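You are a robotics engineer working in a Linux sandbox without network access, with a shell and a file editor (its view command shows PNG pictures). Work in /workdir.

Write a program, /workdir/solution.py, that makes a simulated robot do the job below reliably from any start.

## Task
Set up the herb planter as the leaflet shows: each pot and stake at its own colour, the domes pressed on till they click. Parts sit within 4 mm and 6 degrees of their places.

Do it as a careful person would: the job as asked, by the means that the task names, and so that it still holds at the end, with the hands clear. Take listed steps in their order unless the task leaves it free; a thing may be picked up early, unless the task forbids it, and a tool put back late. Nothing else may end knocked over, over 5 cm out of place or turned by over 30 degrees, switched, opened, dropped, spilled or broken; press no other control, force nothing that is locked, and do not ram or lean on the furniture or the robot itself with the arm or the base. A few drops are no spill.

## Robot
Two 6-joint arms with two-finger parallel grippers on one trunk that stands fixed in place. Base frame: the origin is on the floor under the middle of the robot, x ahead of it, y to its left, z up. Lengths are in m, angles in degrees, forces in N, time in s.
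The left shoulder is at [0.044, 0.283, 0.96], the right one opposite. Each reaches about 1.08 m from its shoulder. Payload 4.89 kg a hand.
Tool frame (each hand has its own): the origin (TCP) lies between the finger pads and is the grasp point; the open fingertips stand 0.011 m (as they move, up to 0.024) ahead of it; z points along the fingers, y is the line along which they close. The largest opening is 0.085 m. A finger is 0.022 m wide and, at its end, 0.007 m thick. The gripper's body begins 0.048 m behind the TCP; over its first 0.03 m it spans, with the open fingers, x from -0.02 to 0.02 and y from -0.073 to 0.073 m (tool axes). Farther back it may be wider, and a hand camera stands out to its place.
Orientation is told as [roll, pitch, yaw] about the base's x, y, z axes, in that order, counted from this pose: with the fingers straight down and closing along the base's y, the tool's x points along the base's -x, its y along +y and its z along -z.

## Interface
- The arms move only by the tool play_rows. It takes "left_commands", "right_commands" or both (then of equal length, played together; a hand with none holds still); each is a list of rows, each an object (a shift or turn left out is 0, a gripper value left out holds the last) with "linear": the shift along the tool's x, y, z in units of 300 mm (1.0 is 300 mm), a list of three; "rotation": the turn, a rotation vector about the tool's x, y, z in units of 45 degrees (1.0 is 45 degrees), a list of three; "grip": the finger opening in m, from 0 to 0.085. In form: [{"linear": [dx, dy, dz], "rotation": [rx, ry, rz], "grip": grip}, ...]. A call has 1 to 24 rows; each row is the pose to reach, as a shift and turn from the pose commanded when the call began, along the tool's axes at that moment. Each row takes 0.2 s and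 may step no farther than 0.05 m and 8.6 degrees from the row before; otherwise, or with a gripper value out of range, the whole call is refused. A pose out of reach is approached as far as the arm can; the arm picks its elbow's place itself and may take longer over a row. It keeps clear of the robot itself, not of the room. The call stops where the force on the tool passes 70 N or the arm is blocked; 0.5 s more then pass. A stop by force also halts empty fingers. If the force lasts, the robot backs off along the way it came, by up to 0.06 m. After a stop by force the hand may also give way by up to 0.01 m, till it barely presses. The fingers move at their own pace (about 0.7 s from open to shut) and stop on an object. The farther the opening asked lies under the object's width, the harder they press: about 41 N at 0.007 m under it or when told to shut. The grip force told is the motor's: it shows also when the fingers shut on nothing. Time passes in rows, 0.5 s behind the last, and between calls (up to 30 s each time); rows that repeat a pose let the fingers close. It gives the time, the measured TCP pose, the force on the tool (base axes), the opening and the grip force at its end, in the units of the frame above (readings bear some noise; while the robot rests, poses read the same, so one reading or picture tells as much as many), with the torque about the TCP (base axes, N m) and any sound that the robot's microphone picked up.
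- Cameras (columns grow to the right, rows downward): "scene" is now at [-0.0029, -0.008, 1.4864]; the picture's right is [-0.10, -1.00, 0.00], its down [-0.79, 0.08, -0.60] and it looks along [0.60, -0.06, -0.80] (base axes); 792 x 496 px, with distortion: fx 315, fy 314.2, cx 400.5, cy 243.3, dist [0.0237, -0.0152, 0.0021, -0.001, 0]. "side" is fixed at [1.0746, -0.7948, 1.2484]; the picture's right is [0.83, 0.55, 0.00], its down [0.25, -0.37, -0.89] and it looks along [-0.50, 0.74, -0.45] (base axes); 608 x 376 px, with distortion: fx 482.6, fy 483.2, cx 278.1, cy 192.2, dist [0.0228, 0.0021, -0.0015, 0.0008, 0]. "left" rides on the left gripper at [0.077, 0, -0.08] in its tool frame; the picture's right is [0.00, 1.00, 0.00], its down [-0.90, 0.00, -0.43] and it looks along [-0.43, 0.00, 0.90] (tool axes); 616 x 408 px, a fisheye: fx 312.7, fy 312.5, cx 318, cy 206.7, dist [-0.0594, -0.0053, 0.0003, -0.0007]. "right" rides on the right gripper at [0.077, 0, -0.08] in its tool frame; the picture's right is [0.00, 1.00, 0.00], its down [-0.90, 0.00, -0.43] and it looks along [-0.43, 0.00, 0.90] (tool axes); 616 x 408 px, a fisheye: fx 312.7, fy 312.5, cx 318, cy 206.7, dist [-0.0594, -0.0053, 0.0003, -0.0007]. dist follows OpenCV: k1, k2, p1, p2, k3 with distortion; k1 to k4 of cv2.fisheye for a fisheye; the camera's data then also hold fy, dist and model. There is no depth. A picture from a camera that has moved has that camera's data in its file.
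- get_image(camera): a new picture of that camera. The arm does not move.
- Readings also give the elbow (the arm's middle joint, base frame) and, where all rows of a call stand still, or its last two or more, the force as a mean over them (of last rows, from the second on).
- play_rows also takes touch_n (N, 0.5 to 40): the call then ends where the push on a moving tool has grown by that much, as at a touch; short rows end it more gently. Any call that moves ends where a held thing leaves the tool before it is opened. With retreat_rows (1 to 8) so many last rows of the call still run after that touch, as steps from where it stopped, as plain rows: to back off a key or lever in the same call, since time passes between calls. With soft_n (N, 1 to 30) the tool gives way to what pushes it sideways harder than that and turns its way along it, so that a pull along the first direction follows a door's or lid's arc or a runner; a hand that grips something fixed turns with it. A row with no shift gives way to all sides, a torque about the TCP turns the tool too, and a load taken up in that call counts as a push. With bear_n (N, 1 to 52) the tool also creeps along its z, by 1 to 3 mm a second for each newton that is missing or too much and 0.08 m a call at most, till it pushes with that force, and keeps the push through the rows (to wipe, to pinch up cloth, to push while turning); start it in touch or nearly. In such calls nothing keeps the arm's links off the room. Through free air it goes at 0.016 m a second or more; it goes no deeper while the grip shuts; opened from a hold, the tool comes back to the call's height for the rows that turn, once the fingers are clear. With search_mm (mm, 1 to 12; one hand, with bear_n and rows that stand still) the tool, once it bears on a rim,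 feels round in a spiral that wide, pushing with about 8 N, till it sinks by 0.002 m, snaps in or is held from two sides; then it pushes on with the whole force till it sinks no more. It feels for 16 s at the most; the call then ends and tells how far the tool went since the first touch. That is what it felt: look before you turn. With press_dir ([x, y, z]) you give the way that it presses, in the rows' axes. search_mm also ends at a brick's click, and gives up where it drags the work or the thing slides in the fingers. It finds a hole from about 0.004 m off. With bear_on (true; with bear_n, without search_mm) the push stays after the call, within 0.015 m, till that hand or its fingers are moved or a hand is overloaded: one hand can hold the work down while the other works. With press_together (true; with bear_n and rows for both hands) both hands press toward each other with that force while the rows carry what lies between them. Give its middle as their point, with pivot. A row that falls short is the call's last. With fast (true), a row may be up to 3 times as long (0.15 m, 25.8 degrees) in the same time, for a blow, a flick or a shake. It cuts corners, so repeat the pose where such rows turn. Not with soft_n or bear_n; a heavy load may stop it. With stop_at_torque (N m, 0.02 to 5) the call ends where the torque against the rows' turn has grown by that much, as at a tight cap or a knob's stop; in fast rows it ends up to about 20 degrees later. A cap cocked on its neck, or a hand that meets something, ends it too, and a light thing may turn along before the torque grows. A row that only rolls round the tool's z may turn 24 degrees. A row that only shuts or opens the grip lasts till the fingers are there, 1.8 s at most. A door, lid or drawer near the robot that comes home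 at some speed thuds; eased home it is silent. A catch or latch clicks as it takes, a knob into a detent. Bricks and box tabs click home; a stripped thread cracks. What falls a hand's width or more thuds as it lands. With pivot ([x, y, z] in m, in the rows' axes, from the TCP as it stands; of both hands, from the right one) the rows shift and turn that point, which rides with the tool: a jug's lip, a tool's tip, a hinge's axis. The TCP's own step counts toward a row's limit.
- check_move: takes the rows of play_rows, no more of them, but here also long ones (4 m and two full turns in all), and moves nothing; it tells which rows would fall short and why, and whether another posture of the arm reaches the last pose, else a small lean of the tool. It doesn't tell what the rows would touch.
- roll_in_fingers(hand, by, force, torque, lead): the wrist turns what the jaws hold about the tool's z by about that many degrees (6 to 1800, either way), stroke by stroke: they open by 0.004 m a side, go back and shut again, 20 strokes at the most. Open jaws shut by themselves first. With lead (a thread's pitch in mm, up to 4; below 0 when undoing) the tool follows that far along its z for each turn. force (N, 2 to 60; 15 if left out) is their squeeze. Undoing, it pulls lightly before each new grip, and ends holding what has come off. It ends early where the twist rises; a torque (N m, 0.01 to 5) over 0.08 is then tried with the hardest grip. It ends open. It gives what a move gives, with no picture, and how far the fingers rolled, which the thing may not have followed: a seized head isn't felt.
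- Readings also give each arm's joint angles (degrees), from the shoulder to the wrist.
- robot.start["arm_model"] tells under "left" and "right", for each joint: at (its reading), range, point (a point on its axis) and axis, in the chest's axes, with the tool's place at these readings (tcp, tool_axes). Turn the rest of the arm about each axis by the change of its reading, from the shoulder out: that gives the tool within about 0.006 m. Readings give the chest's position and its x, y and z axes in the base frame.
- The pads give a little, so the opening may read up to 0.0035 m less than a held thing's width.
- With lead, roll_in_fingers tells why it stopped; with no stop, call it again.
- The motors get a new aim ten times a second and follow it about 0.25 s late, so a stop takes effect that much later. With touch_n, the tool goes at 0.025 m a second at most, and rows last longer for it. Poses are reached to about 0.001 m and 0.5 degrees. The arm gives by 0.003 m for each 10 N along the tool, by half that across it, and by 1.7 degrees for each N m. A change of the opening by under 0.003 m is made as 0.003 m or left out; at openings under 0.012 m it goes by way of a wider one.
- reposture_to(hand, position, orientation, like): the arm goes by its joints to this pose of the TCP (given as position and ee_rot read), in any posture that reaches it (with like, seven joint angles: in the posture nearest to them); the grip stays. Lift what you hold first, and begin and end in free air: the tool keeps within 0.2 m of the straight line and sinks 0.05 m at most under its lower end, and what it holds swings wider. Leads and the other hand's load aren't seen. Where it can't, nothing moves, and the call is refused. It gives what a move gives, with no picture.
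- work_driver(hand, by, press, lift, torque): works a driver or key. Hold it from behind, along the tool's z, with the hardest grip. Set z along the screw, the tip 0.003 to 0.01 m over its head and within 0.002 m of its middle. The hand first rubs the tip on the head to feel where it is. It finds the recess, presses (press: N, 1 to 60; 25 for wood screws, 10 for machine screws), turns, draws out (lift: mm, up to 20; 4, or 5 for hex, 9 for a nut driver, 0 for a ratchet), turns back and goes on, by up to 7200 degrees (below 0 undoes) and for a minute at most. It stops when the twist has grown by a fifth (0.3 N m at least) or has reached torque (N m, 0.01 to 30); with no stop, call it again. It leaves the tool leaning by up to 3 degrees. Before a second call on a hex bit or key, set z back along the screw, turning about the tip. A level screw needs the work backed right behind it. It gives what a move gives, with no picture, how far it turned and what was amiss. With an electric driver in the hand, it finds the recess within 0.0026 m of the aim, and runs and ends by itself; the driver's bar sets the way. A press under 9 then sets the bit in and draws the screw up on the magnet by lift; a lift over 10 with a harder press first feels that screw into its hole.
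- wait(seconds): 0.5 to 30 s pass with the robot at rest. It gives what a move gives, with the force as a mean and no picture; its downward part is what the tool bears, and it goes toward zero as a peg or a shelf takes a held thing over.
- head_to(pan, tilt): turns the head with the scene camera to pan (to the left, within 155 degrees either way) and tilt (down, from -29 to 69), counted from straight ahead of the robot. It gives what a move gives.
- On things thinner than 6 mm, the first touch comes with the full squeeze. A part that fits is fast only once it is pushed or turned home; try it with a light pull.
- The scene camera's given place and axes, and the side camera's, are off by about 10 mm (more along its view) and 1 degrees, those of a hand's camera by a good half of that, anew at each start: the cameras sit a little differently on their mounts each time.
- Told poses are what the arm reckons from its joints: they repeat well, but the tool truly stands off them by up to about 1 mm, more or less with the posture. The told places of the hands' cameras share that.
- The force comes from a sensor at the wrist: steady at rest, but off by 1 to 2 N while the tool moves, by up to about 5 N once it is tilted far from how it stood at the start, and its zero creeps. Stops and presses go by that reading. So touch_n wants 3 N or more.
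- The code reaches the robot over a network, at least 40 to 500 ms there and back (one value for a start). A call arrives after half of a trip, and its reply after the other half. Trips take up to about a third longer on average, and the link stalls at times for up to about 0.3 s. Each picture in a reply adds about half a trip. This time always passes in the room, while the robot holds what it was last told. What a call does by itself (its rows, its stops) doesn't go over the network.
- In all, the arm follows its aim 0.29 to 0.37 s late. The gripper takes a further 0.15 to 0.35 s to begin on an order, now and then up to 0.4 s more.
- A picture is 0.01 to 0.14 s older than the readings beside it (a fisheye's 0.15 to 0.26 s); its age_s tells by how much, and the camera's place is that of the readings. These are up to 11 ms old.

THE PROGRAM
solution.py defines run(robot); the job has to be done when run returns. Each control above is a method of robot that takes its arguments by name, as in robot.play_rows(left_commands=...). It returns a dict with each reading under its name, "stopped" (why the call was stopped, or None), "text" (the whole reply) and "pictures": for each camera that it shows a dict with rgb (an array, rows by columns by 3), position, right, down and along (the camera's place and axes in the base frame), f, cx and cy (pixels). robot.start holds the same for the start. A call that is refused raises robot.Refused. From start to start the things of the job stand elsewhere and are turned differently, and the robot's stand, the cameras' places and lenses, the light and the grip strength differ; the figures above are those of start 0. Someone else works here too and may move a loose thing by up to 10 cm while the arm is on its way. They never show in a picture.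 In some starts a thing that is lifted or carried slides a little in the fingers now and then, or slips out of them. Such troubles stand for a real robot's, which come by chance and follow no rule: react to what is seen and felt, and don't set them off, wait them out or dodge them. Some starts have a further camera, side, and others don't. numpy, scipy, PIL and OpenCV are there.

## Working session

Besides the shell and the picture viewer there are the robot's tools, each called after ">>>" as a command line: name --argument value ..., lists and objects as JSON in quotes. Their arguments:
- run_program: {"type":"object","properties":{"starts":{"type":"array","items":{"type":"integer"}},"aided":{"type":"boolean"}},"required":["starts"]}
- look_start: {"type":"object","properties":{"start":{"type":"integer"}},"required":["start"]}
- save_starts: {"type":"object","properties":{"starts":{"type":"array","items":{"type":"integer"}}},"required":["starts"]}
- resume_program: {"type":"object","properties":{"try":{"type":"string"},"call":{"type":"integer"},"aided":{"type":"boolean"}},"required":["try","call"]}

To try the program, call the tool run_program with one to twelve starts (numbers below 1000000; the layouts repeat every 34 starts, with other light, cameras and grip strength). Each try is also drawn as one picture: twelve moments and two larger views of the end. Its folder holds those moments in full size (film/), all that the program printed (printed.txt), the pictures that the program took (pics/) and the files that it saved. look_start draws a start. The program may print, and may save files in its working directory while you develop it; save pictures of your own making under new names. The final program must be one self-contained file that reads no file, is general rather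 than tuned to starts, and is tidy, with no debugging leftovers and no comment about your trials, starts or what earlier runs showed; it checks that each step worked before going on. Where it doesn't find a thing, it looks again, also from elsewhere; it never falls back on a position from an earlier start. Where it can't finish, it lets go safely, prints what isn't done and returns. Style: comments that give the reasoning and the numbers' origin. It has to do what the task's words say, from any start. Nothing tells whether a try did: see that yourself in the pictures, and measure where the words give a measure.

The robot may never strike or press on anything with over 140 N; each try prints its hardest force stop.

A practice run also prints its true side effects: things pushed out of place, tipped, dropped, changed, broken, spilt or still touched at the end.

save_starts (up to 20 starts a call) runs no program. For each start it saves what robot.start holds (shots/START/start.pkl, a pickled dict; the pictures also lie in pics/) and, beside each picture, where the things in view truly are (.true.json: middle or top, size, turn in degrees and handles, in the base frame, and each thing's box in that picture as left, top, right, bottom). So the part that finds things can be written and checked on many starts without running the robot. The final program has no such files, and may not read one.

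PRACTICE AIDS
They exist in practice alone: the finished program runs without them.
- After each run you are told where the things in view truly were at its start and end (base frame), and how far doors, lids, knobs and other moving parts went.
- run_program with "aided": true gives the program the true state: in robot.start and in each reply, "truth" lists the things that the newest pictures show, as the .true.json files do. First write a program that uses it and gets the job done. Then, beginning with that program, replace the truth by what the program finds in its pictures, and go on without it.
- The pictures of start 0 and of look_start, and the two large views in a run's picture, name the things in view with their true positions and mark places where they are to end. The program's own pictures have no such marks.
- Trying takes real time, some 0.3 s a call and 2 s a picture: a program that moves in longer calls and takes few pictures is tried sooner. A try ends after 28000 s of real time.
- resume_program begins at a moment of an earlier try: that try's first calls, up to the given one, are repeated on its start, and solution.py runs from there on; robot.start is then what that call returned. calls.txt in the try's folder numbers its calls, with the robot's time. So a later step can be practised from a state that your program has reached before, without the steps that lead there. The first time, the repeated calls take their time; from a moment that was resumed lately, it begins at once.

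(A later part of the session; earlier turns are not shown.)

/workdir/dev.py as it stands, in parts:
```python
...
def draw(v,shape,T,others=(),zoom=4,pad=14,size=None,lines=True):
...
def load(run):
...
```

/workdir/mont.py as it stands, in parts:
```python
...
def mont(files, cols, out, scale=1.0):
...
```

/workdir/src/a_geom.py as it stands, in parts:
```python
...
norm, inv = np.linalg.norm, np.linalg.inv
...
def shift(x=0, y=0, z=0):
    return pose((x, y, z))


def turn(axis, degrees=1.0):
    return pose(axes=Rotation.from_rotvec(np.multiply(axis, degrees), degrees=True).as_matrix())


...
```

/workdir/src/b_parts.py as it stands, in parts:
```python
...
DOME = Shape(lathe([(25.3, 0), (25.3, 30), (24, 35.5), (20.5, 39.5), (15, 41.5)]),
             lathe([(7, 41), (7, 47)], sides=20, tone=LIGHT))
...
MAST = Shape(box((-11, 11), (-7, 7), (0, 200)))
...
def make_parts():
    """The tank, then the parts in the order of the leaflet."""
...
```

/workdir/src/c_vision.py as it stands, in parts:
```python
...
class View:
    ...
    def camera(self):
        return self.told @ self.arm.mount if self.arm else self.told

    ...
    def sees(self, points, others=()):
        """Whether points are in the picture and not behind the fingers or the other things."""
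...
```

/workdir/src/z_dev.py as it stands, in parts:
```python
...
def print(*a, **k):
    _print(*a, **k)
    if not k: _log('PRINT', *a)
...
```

View /workdir/v/a.png

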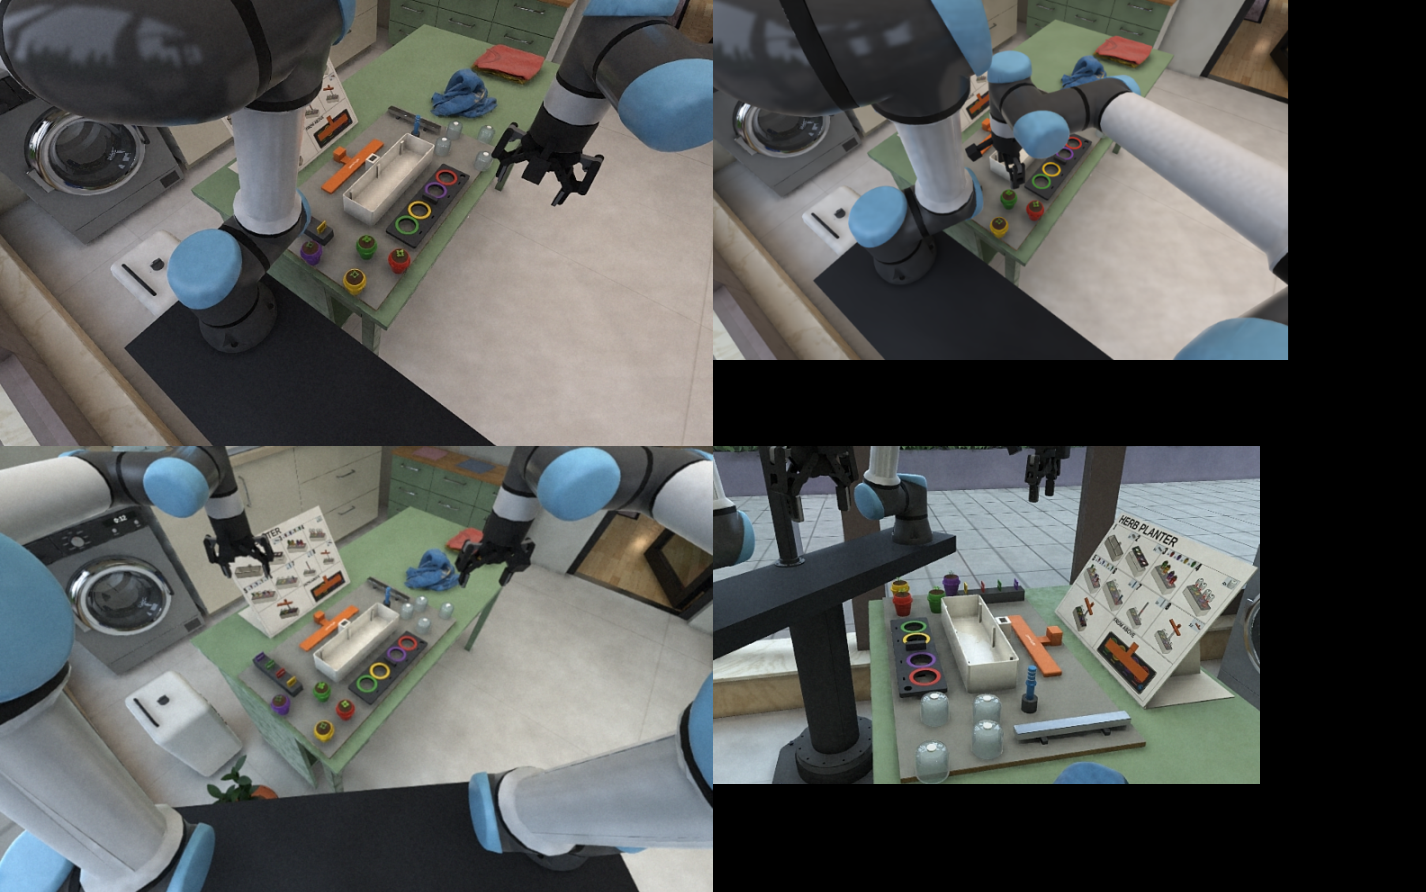

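```bash
cd /workdir && cat > t9.py <<'EOF'
from dev import *
d=load('015_start2')
P={p.name:p for p in make_parts()}
ims=[]
for e in d['events']:
    if e['what'] in('hover','held','check') and e['part'] in('green pot','purple pot','red stake'):
        v=d['v'][e['shot']]
        oth=[(P[n].shape,T) for n,T in e['poses'].items() if T is not None and n!=e['part']]
        ims.append(draw(v,P[e['part']].shape,e['pose'],oth,size=380))
        print(e['what'],e['part'],e['shot'])
mont(ims,'v/a.png',4) if False else None
import numpy as np
H=390;W=390;n=len(ims);out=np.zeros(((n+3)//4*H,4*W,3),np.uint8)
for k,i in enumerate(ims): out[k//4*H:k//4*H+i.shape[0],k%4*W:k%4*W+i.shape[1]]=i
cv2.imwrite('v/a.png',out)
EOF
python3 t9.py; cat mont.py; cat >> dev.py <<'EOF'
def tile(ims,name='v/a.png',cols=4):
    H=max(i.shape[0] for i in ims)+4;W=max(i.shape[1] for i in ims)+4;n=len(ims);out=np.zeros(((n+cols-1)//cols*H,cols*W,3),np.uint8)
    for k,i in enumerate(ims): out[k//cols*H:k//cols*H+i.shape[0],k%cols*W:k%cols*W+i.shape[1]]=i
    cv2.imwrite(name,out)
EOF
```

```text
hover green pot 25
held green pot 26
hover purple pot 64
held purple pot 65
check purple pot 66
hover red stake 206
held red stake 207
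held red stake 208
held red stake 209
check red stake 210
import sys, cv2, numpy as np
def mont(files, cols, out, scale=1.0):
    ims=[cv2.imread(f) if isinstance(f,str) else f for f in files]
    ims=[cv2.resize(i,None,fx=scale,fy=scale,interpolation=cv2.INTER_AREA if scale<1 else cv2.INTER_CUBIC) for i in ims]
    h=max(i.shape[0] for i in ims); w=max(i.shape[1] for i in ims)
    rows=(len(ims)+cols-1)//cols
    M=np.zeros((rows*h,cols*w,3),np.uint8)
    for k,i in enumerate(ims):
        M[(k//cols)*h:(k//cols)*h+i.shape[0],(k%cols)*w:(k%cols)*w+i.shape[1]]=i
    cv2.imwrite(out,M)
if __name__=='__main__':
    mont(sys.argv[4:],int(sys.argv[2]),sys.argv[1],float(sys.argv[3]))
```

View /workdir/v/a.png

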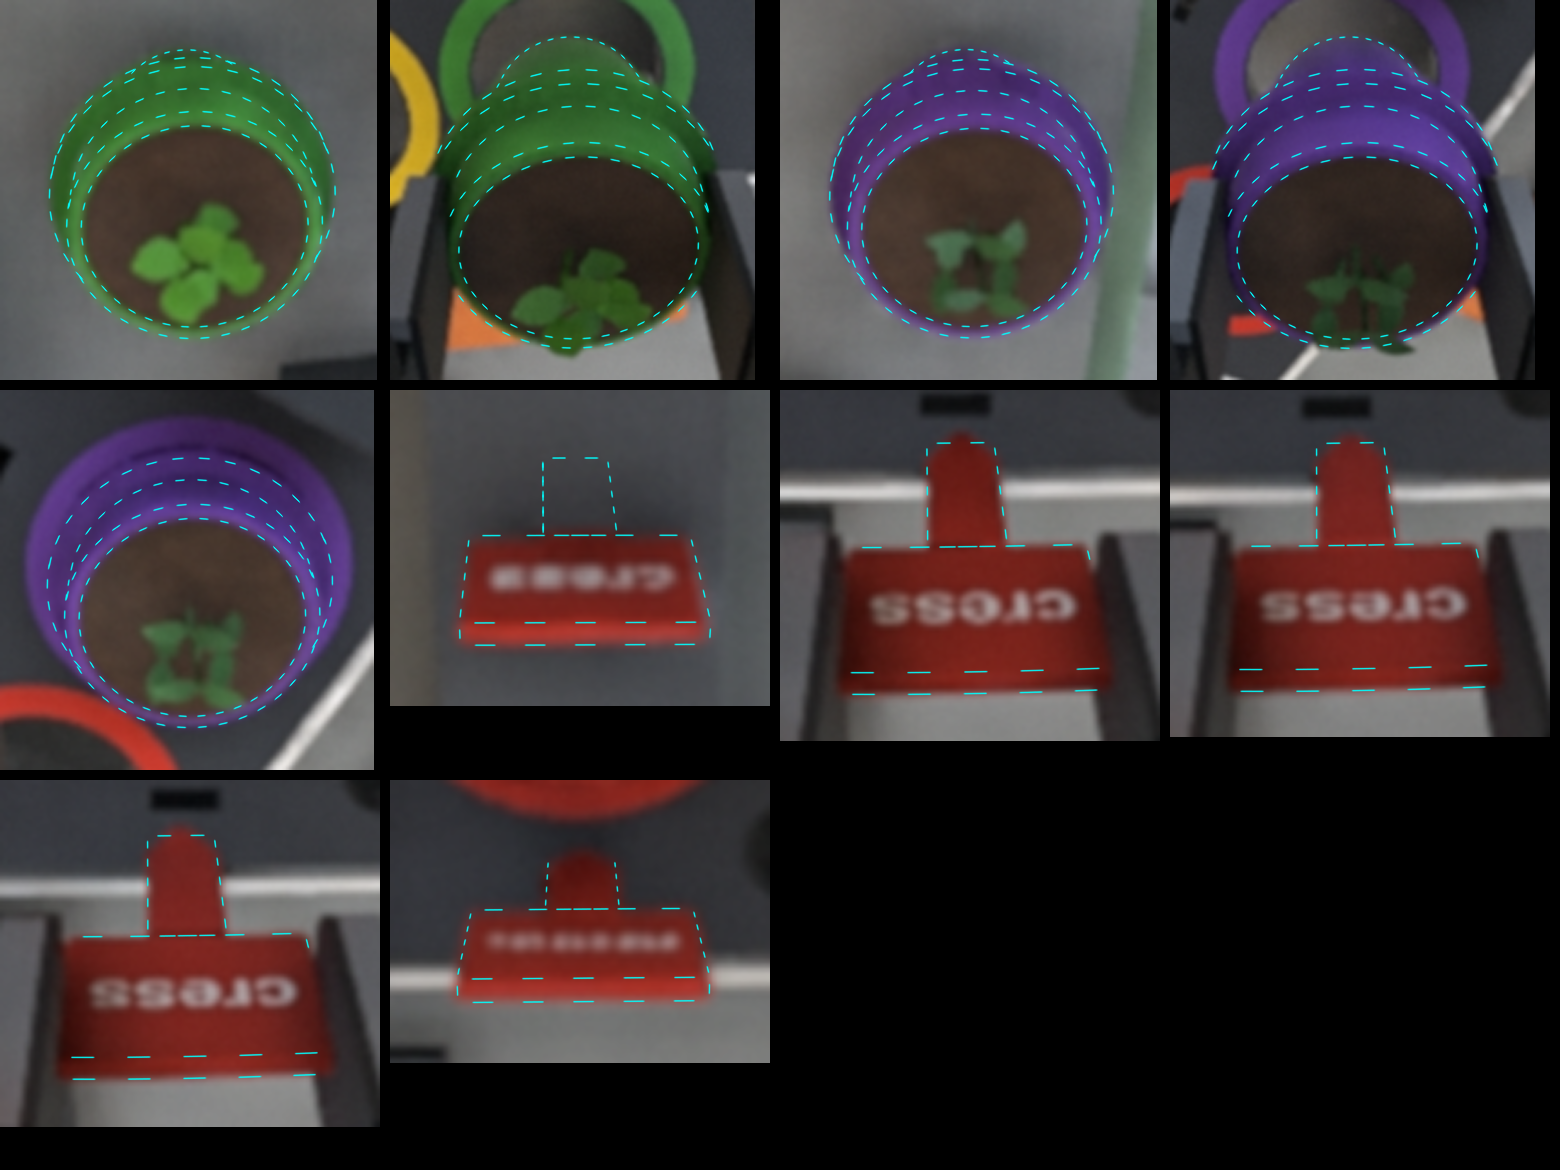

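```bash
cd /workdir && ls old runs; grep -l search_mm old/* runs/*/solution.py 2>/dev/null; grep -h -B1 -A1 "search" runs/0{06,07,08,09,10,11,12,13}*/printed.txt | cut -c1-260 | head -50
```

```text
old:
e1.py
e2.py
e3.py
e4.py
e5.py
e6.py
e7.py
e8.py
kinlib.py
t1.py
t2.py
t3.py
t4.py

runs:
003_start2
004_start2
005_start2
006_start2
007_start2
008_start2
009_start2
010_start2
011_start2
012_start2
013_start2
014_start2
015_start2
016_start0
016_start11
016_start13
016_start29
016_start31
016_start9
old/e4.py
old/e5.py
runs/007_start2/solution.py
runs/008_start2/solution.py
runs/009_start2/solution.py
runs/010_start2/solution.py
355.0 touch [-107.7   98.9  853.9] cmdz 853.9 F[-0.1, 0.3, 0.2] op 2.8 g37.4 | [-107.5   99.   815. ] y-45.0 t0 [0.787, 0.843] ["stopped in row 22 (left hand): the force on the tool changed by as much as was asked; the commanded pose now lies on the row's line
364.6 search [-108.8   96.   854.1] cmdz 854.1 F[0.8, 0.0, -0.7] op 2.8 g37.7 | [-108.2   96.9  815. ] y-45.0 t2 [0.787, 0.843] ['the left tool went since the first touch: [-0.0029, -0.0013, 0.0001]', 'stopped in row 7 (left hand): it sank and bears again, or 
366.4 open [-108.5   96.2  854.1] cmdz 854.1 F[0.9, 0.1, -1.2] op 9.9 g0.1 | [-108.2   98.3  815. ] y-45.0 t0 [0.787, 0.843] 
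--
398.3 touch [108.4  98.9 883.8] cmdz 883.8 F[-0.2, 0.4, 1.0] op 2.8 g38.0 | [108.9  99.  845. ] y-45.0 t0 [0.817, 0.873] ["stopped in row 8 (left hand): the force on the tool changed by as much as was asked; the commanded pose now lies on the row's line, as fa
404.5 search [107.4  97.9 853.7] cmdz 853.7 F[-0.4, 0.5, 1.5] op 2.8 g37.5 | [107.5  97.6 815. ] y-45.0 t0 [0.787, 0.843] ['the left tool went since the first touch: [-0.0015, -0.0001, -0.03]', 'stopped in row 7 (left hand): it sank and bears again, or is held
406.8 open [107.5  97.7 853.8] cmdz 853.7 F[-0.4, -0.5, 0.4] op 9.9 g0.1 | [107.5  99.  815. ] y-45.0 t1 [0.787, 0.843] 
--
476.6 touch [141.1 104.6 862.2] cmdz 862.2 F[0.2, -0.1, 0.7] op 14.0 g43.1 | [141.4 104.7 806. ] y-45.0 t0 [0.762, 0.851] ["stopped in row 24 (right hand): the force on the tool changed by as much as was asked; the commanded pose now lies on the row's line, as
486.6 search [141.4  99.6 862.4] cmdz 862.4 F[0.3, 0.1, 1.1] op 14.0 g43.2 | [142.1 101.1 807. ] y-45.0 t2 [0.762, 0.852] ['the right tool went since the first touch: [-0.0033, -0.0039, 0.0001]', 'stopped in row 7 (right hand): it sank and bears again, or is h
490.0 up [141.4  99.6 932.6] cmdz 932.6 F[0.0, -0.5, -0.6] op 22.3 g0.0 | [141.4 100.4 806. ] y-45.0 t0 [0.762, 0.851] 
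--
541.2 touch [  0.1 183.4 974.1] cmdz 974.1 F[1.1, -0.3, 0.3] op 22.1 g42.9 | [ -0.  196.6 921. ] y135.0 t0 [0.821, 1.021] ["stopped in row 5 (right hand): the force on the tool changed by as much as was asked; the commanded pose now lies on the row's line, as 
547.0 search [  0.7 196.3 974.5] cmdz 974.5 F[0.2, 0.5, 11.5] op 22.1 g42.7 | [  0.7 205.8 921. ] y135.0 t4 [0.821, 1.021] ['the right tool went since the first touch: [0.008, 0.0073, 0.0007]']
549.2 touch [  0.8 197.1 974.4] cmdz 974.4 F[1.0, 0.1, 0.4] op 22.1 g42.5 | [  0.7 205.8 921. ] y135.0 t4 [0.821, 1.021] ["stopped in row 5 (right hand): the force on the tool changed by as much as was asked; the commanded pose now lies on the row's line, as f
```

```bash
cd /workdir && cat >> dev.py <<'EOF'
def truths(d):
    T={}
    for sh in d['shots'][:22]:
        for t in sh['truth'] or []: T[(t['name'],tuple(t['centre']))]=t
    return list(T.values())
EOF
cat > t9.py <<'EOF'
from dev import *
ims=[]
for run in ('015_start2','016_start0','016_start11','016_start29','016_start31'):
    d=load(run); vs=d['v'][range(16,22)]
    for t in truths(d):
        if t['name']!='clear dome': continue
        c=np.multiply(t['centre'],1e3)
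        near=sorted((v for v in vs if v.sees(c[None])[0]),key=lambda v:norm(v.camera[:3,3]-c))[:2]
        print(run,t['centre'],t['tilt'],len(near))
        for v in near: ims.append(draw(v,DOME,shift(*c)@shift(z=-23.5),size=180,lines=False))
tile(ims,cols=8)
EOF
python3 t9.py
```

```text
015_start2 [0.819, -0.214, 0.774] 0 2
015_start2 [0.774, -0.373, 0.774] 0 2
015_start2 [0.848, -0.283, 0.774] 0 2
015_start2 [0.75, -0.26, 0.774] 0 2
016_start0 [0.777, -0.258, 0.774] 0 2
016_start0 [0.769, -0.405, 0.774] 0 2
016_start0 [0.813, -0.318, 0.774] 0 2
016_start0 [0.699, -0.303, 0.774] 0 2
016_start11 [0.825, -0.189, 0.774] 0 2
016_start11 [0.782, -0.36, 0.772] 24 1
016_start11 [0.909, -0.267, 0.774] 0 2
016_start11 [0.762, -0.253, 0.774] 0 2
016_start29 [0.79, -0.224, 0.774] 0 2
016_start29 [0.805, -0.334, 0.774] 0 2
016_start29 [0.848, -0.283, 0.774] 0 2
016_start29 [0.686, -0.342, 0.77] 18 2
016_start31 [0.869, -0.161, 0.774] 0 2
016_start31 [0.865, -0.371, 0.763] 0 2
016_start31 [1.002, -0.305, 0.763] 180 2
016_start31 [0.798, -0.279, 0.774] 0 1
```

View /workdir/v/a.png

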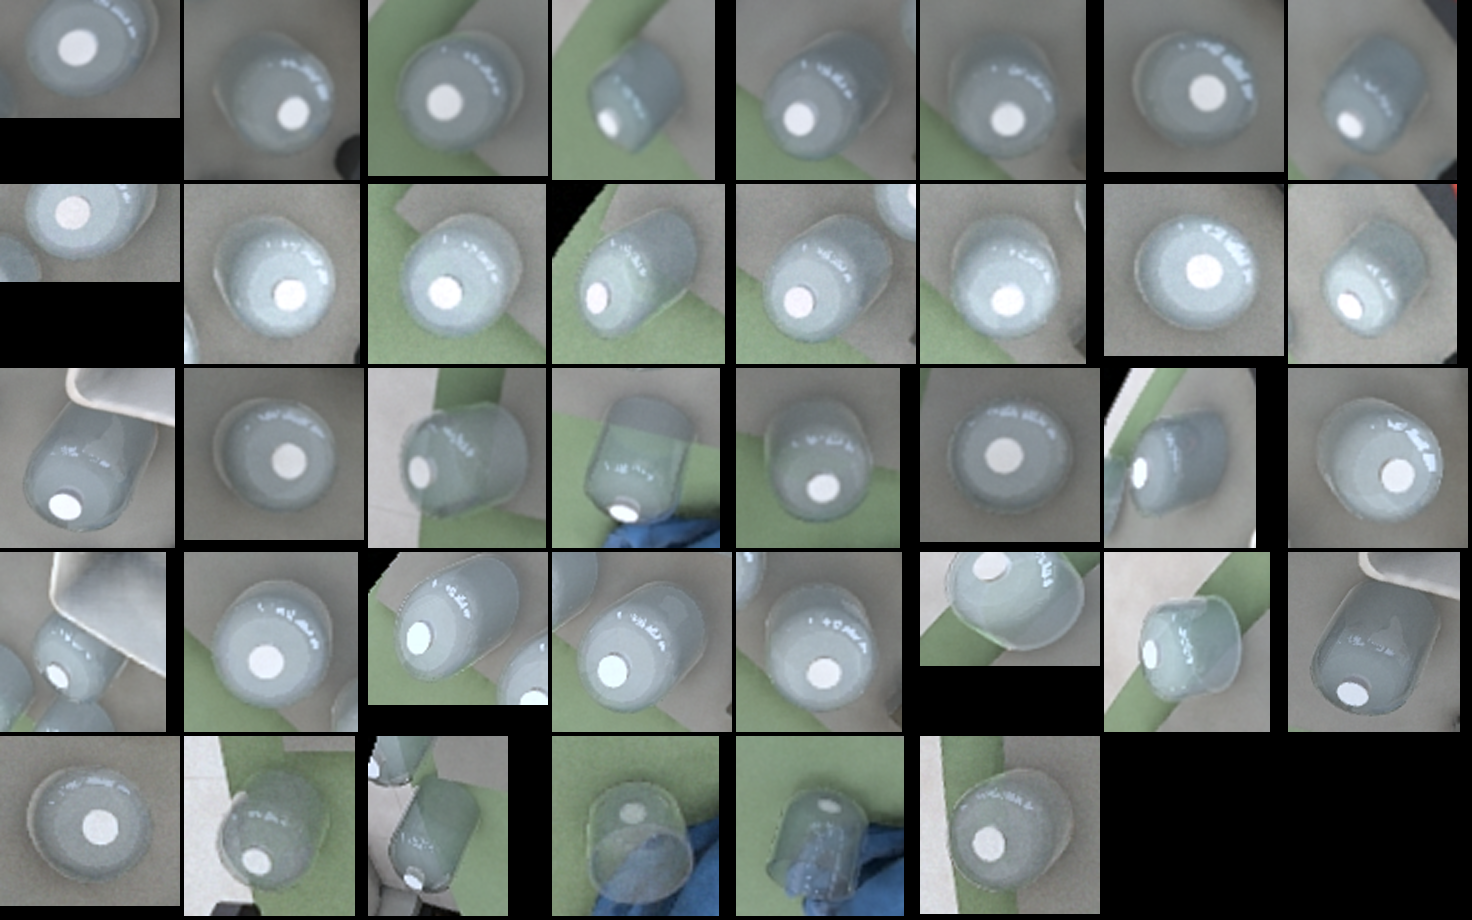

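```bash
cd /workdir && cat > t9.py <<'EOF'
from dev import *
ims=[]
for run in ('015_start2','016_start0','016_start11','016_start29','016_start31'):
    d=load(run); vs=d['v'][range(16,22)]
    for t in truths(d):
        if t['name']!='lamp mast': continue
        c=np.multiply(t['centre'],1e3)
        near=sorted((v for v in vs if v.sees(c[None])[0]),key=lambda v:norm(v.camera[:3,3]-c))[:3]
        for v in near: ims.append(draw(v,MAST,shift(*c)@turn(Z,t['yaw'])@turn(X,90)@shift(z=-100),size=290,lines=False))
tile(ims,cols=5)
EOF
python3 t9.py
```

```text
(no output)
```

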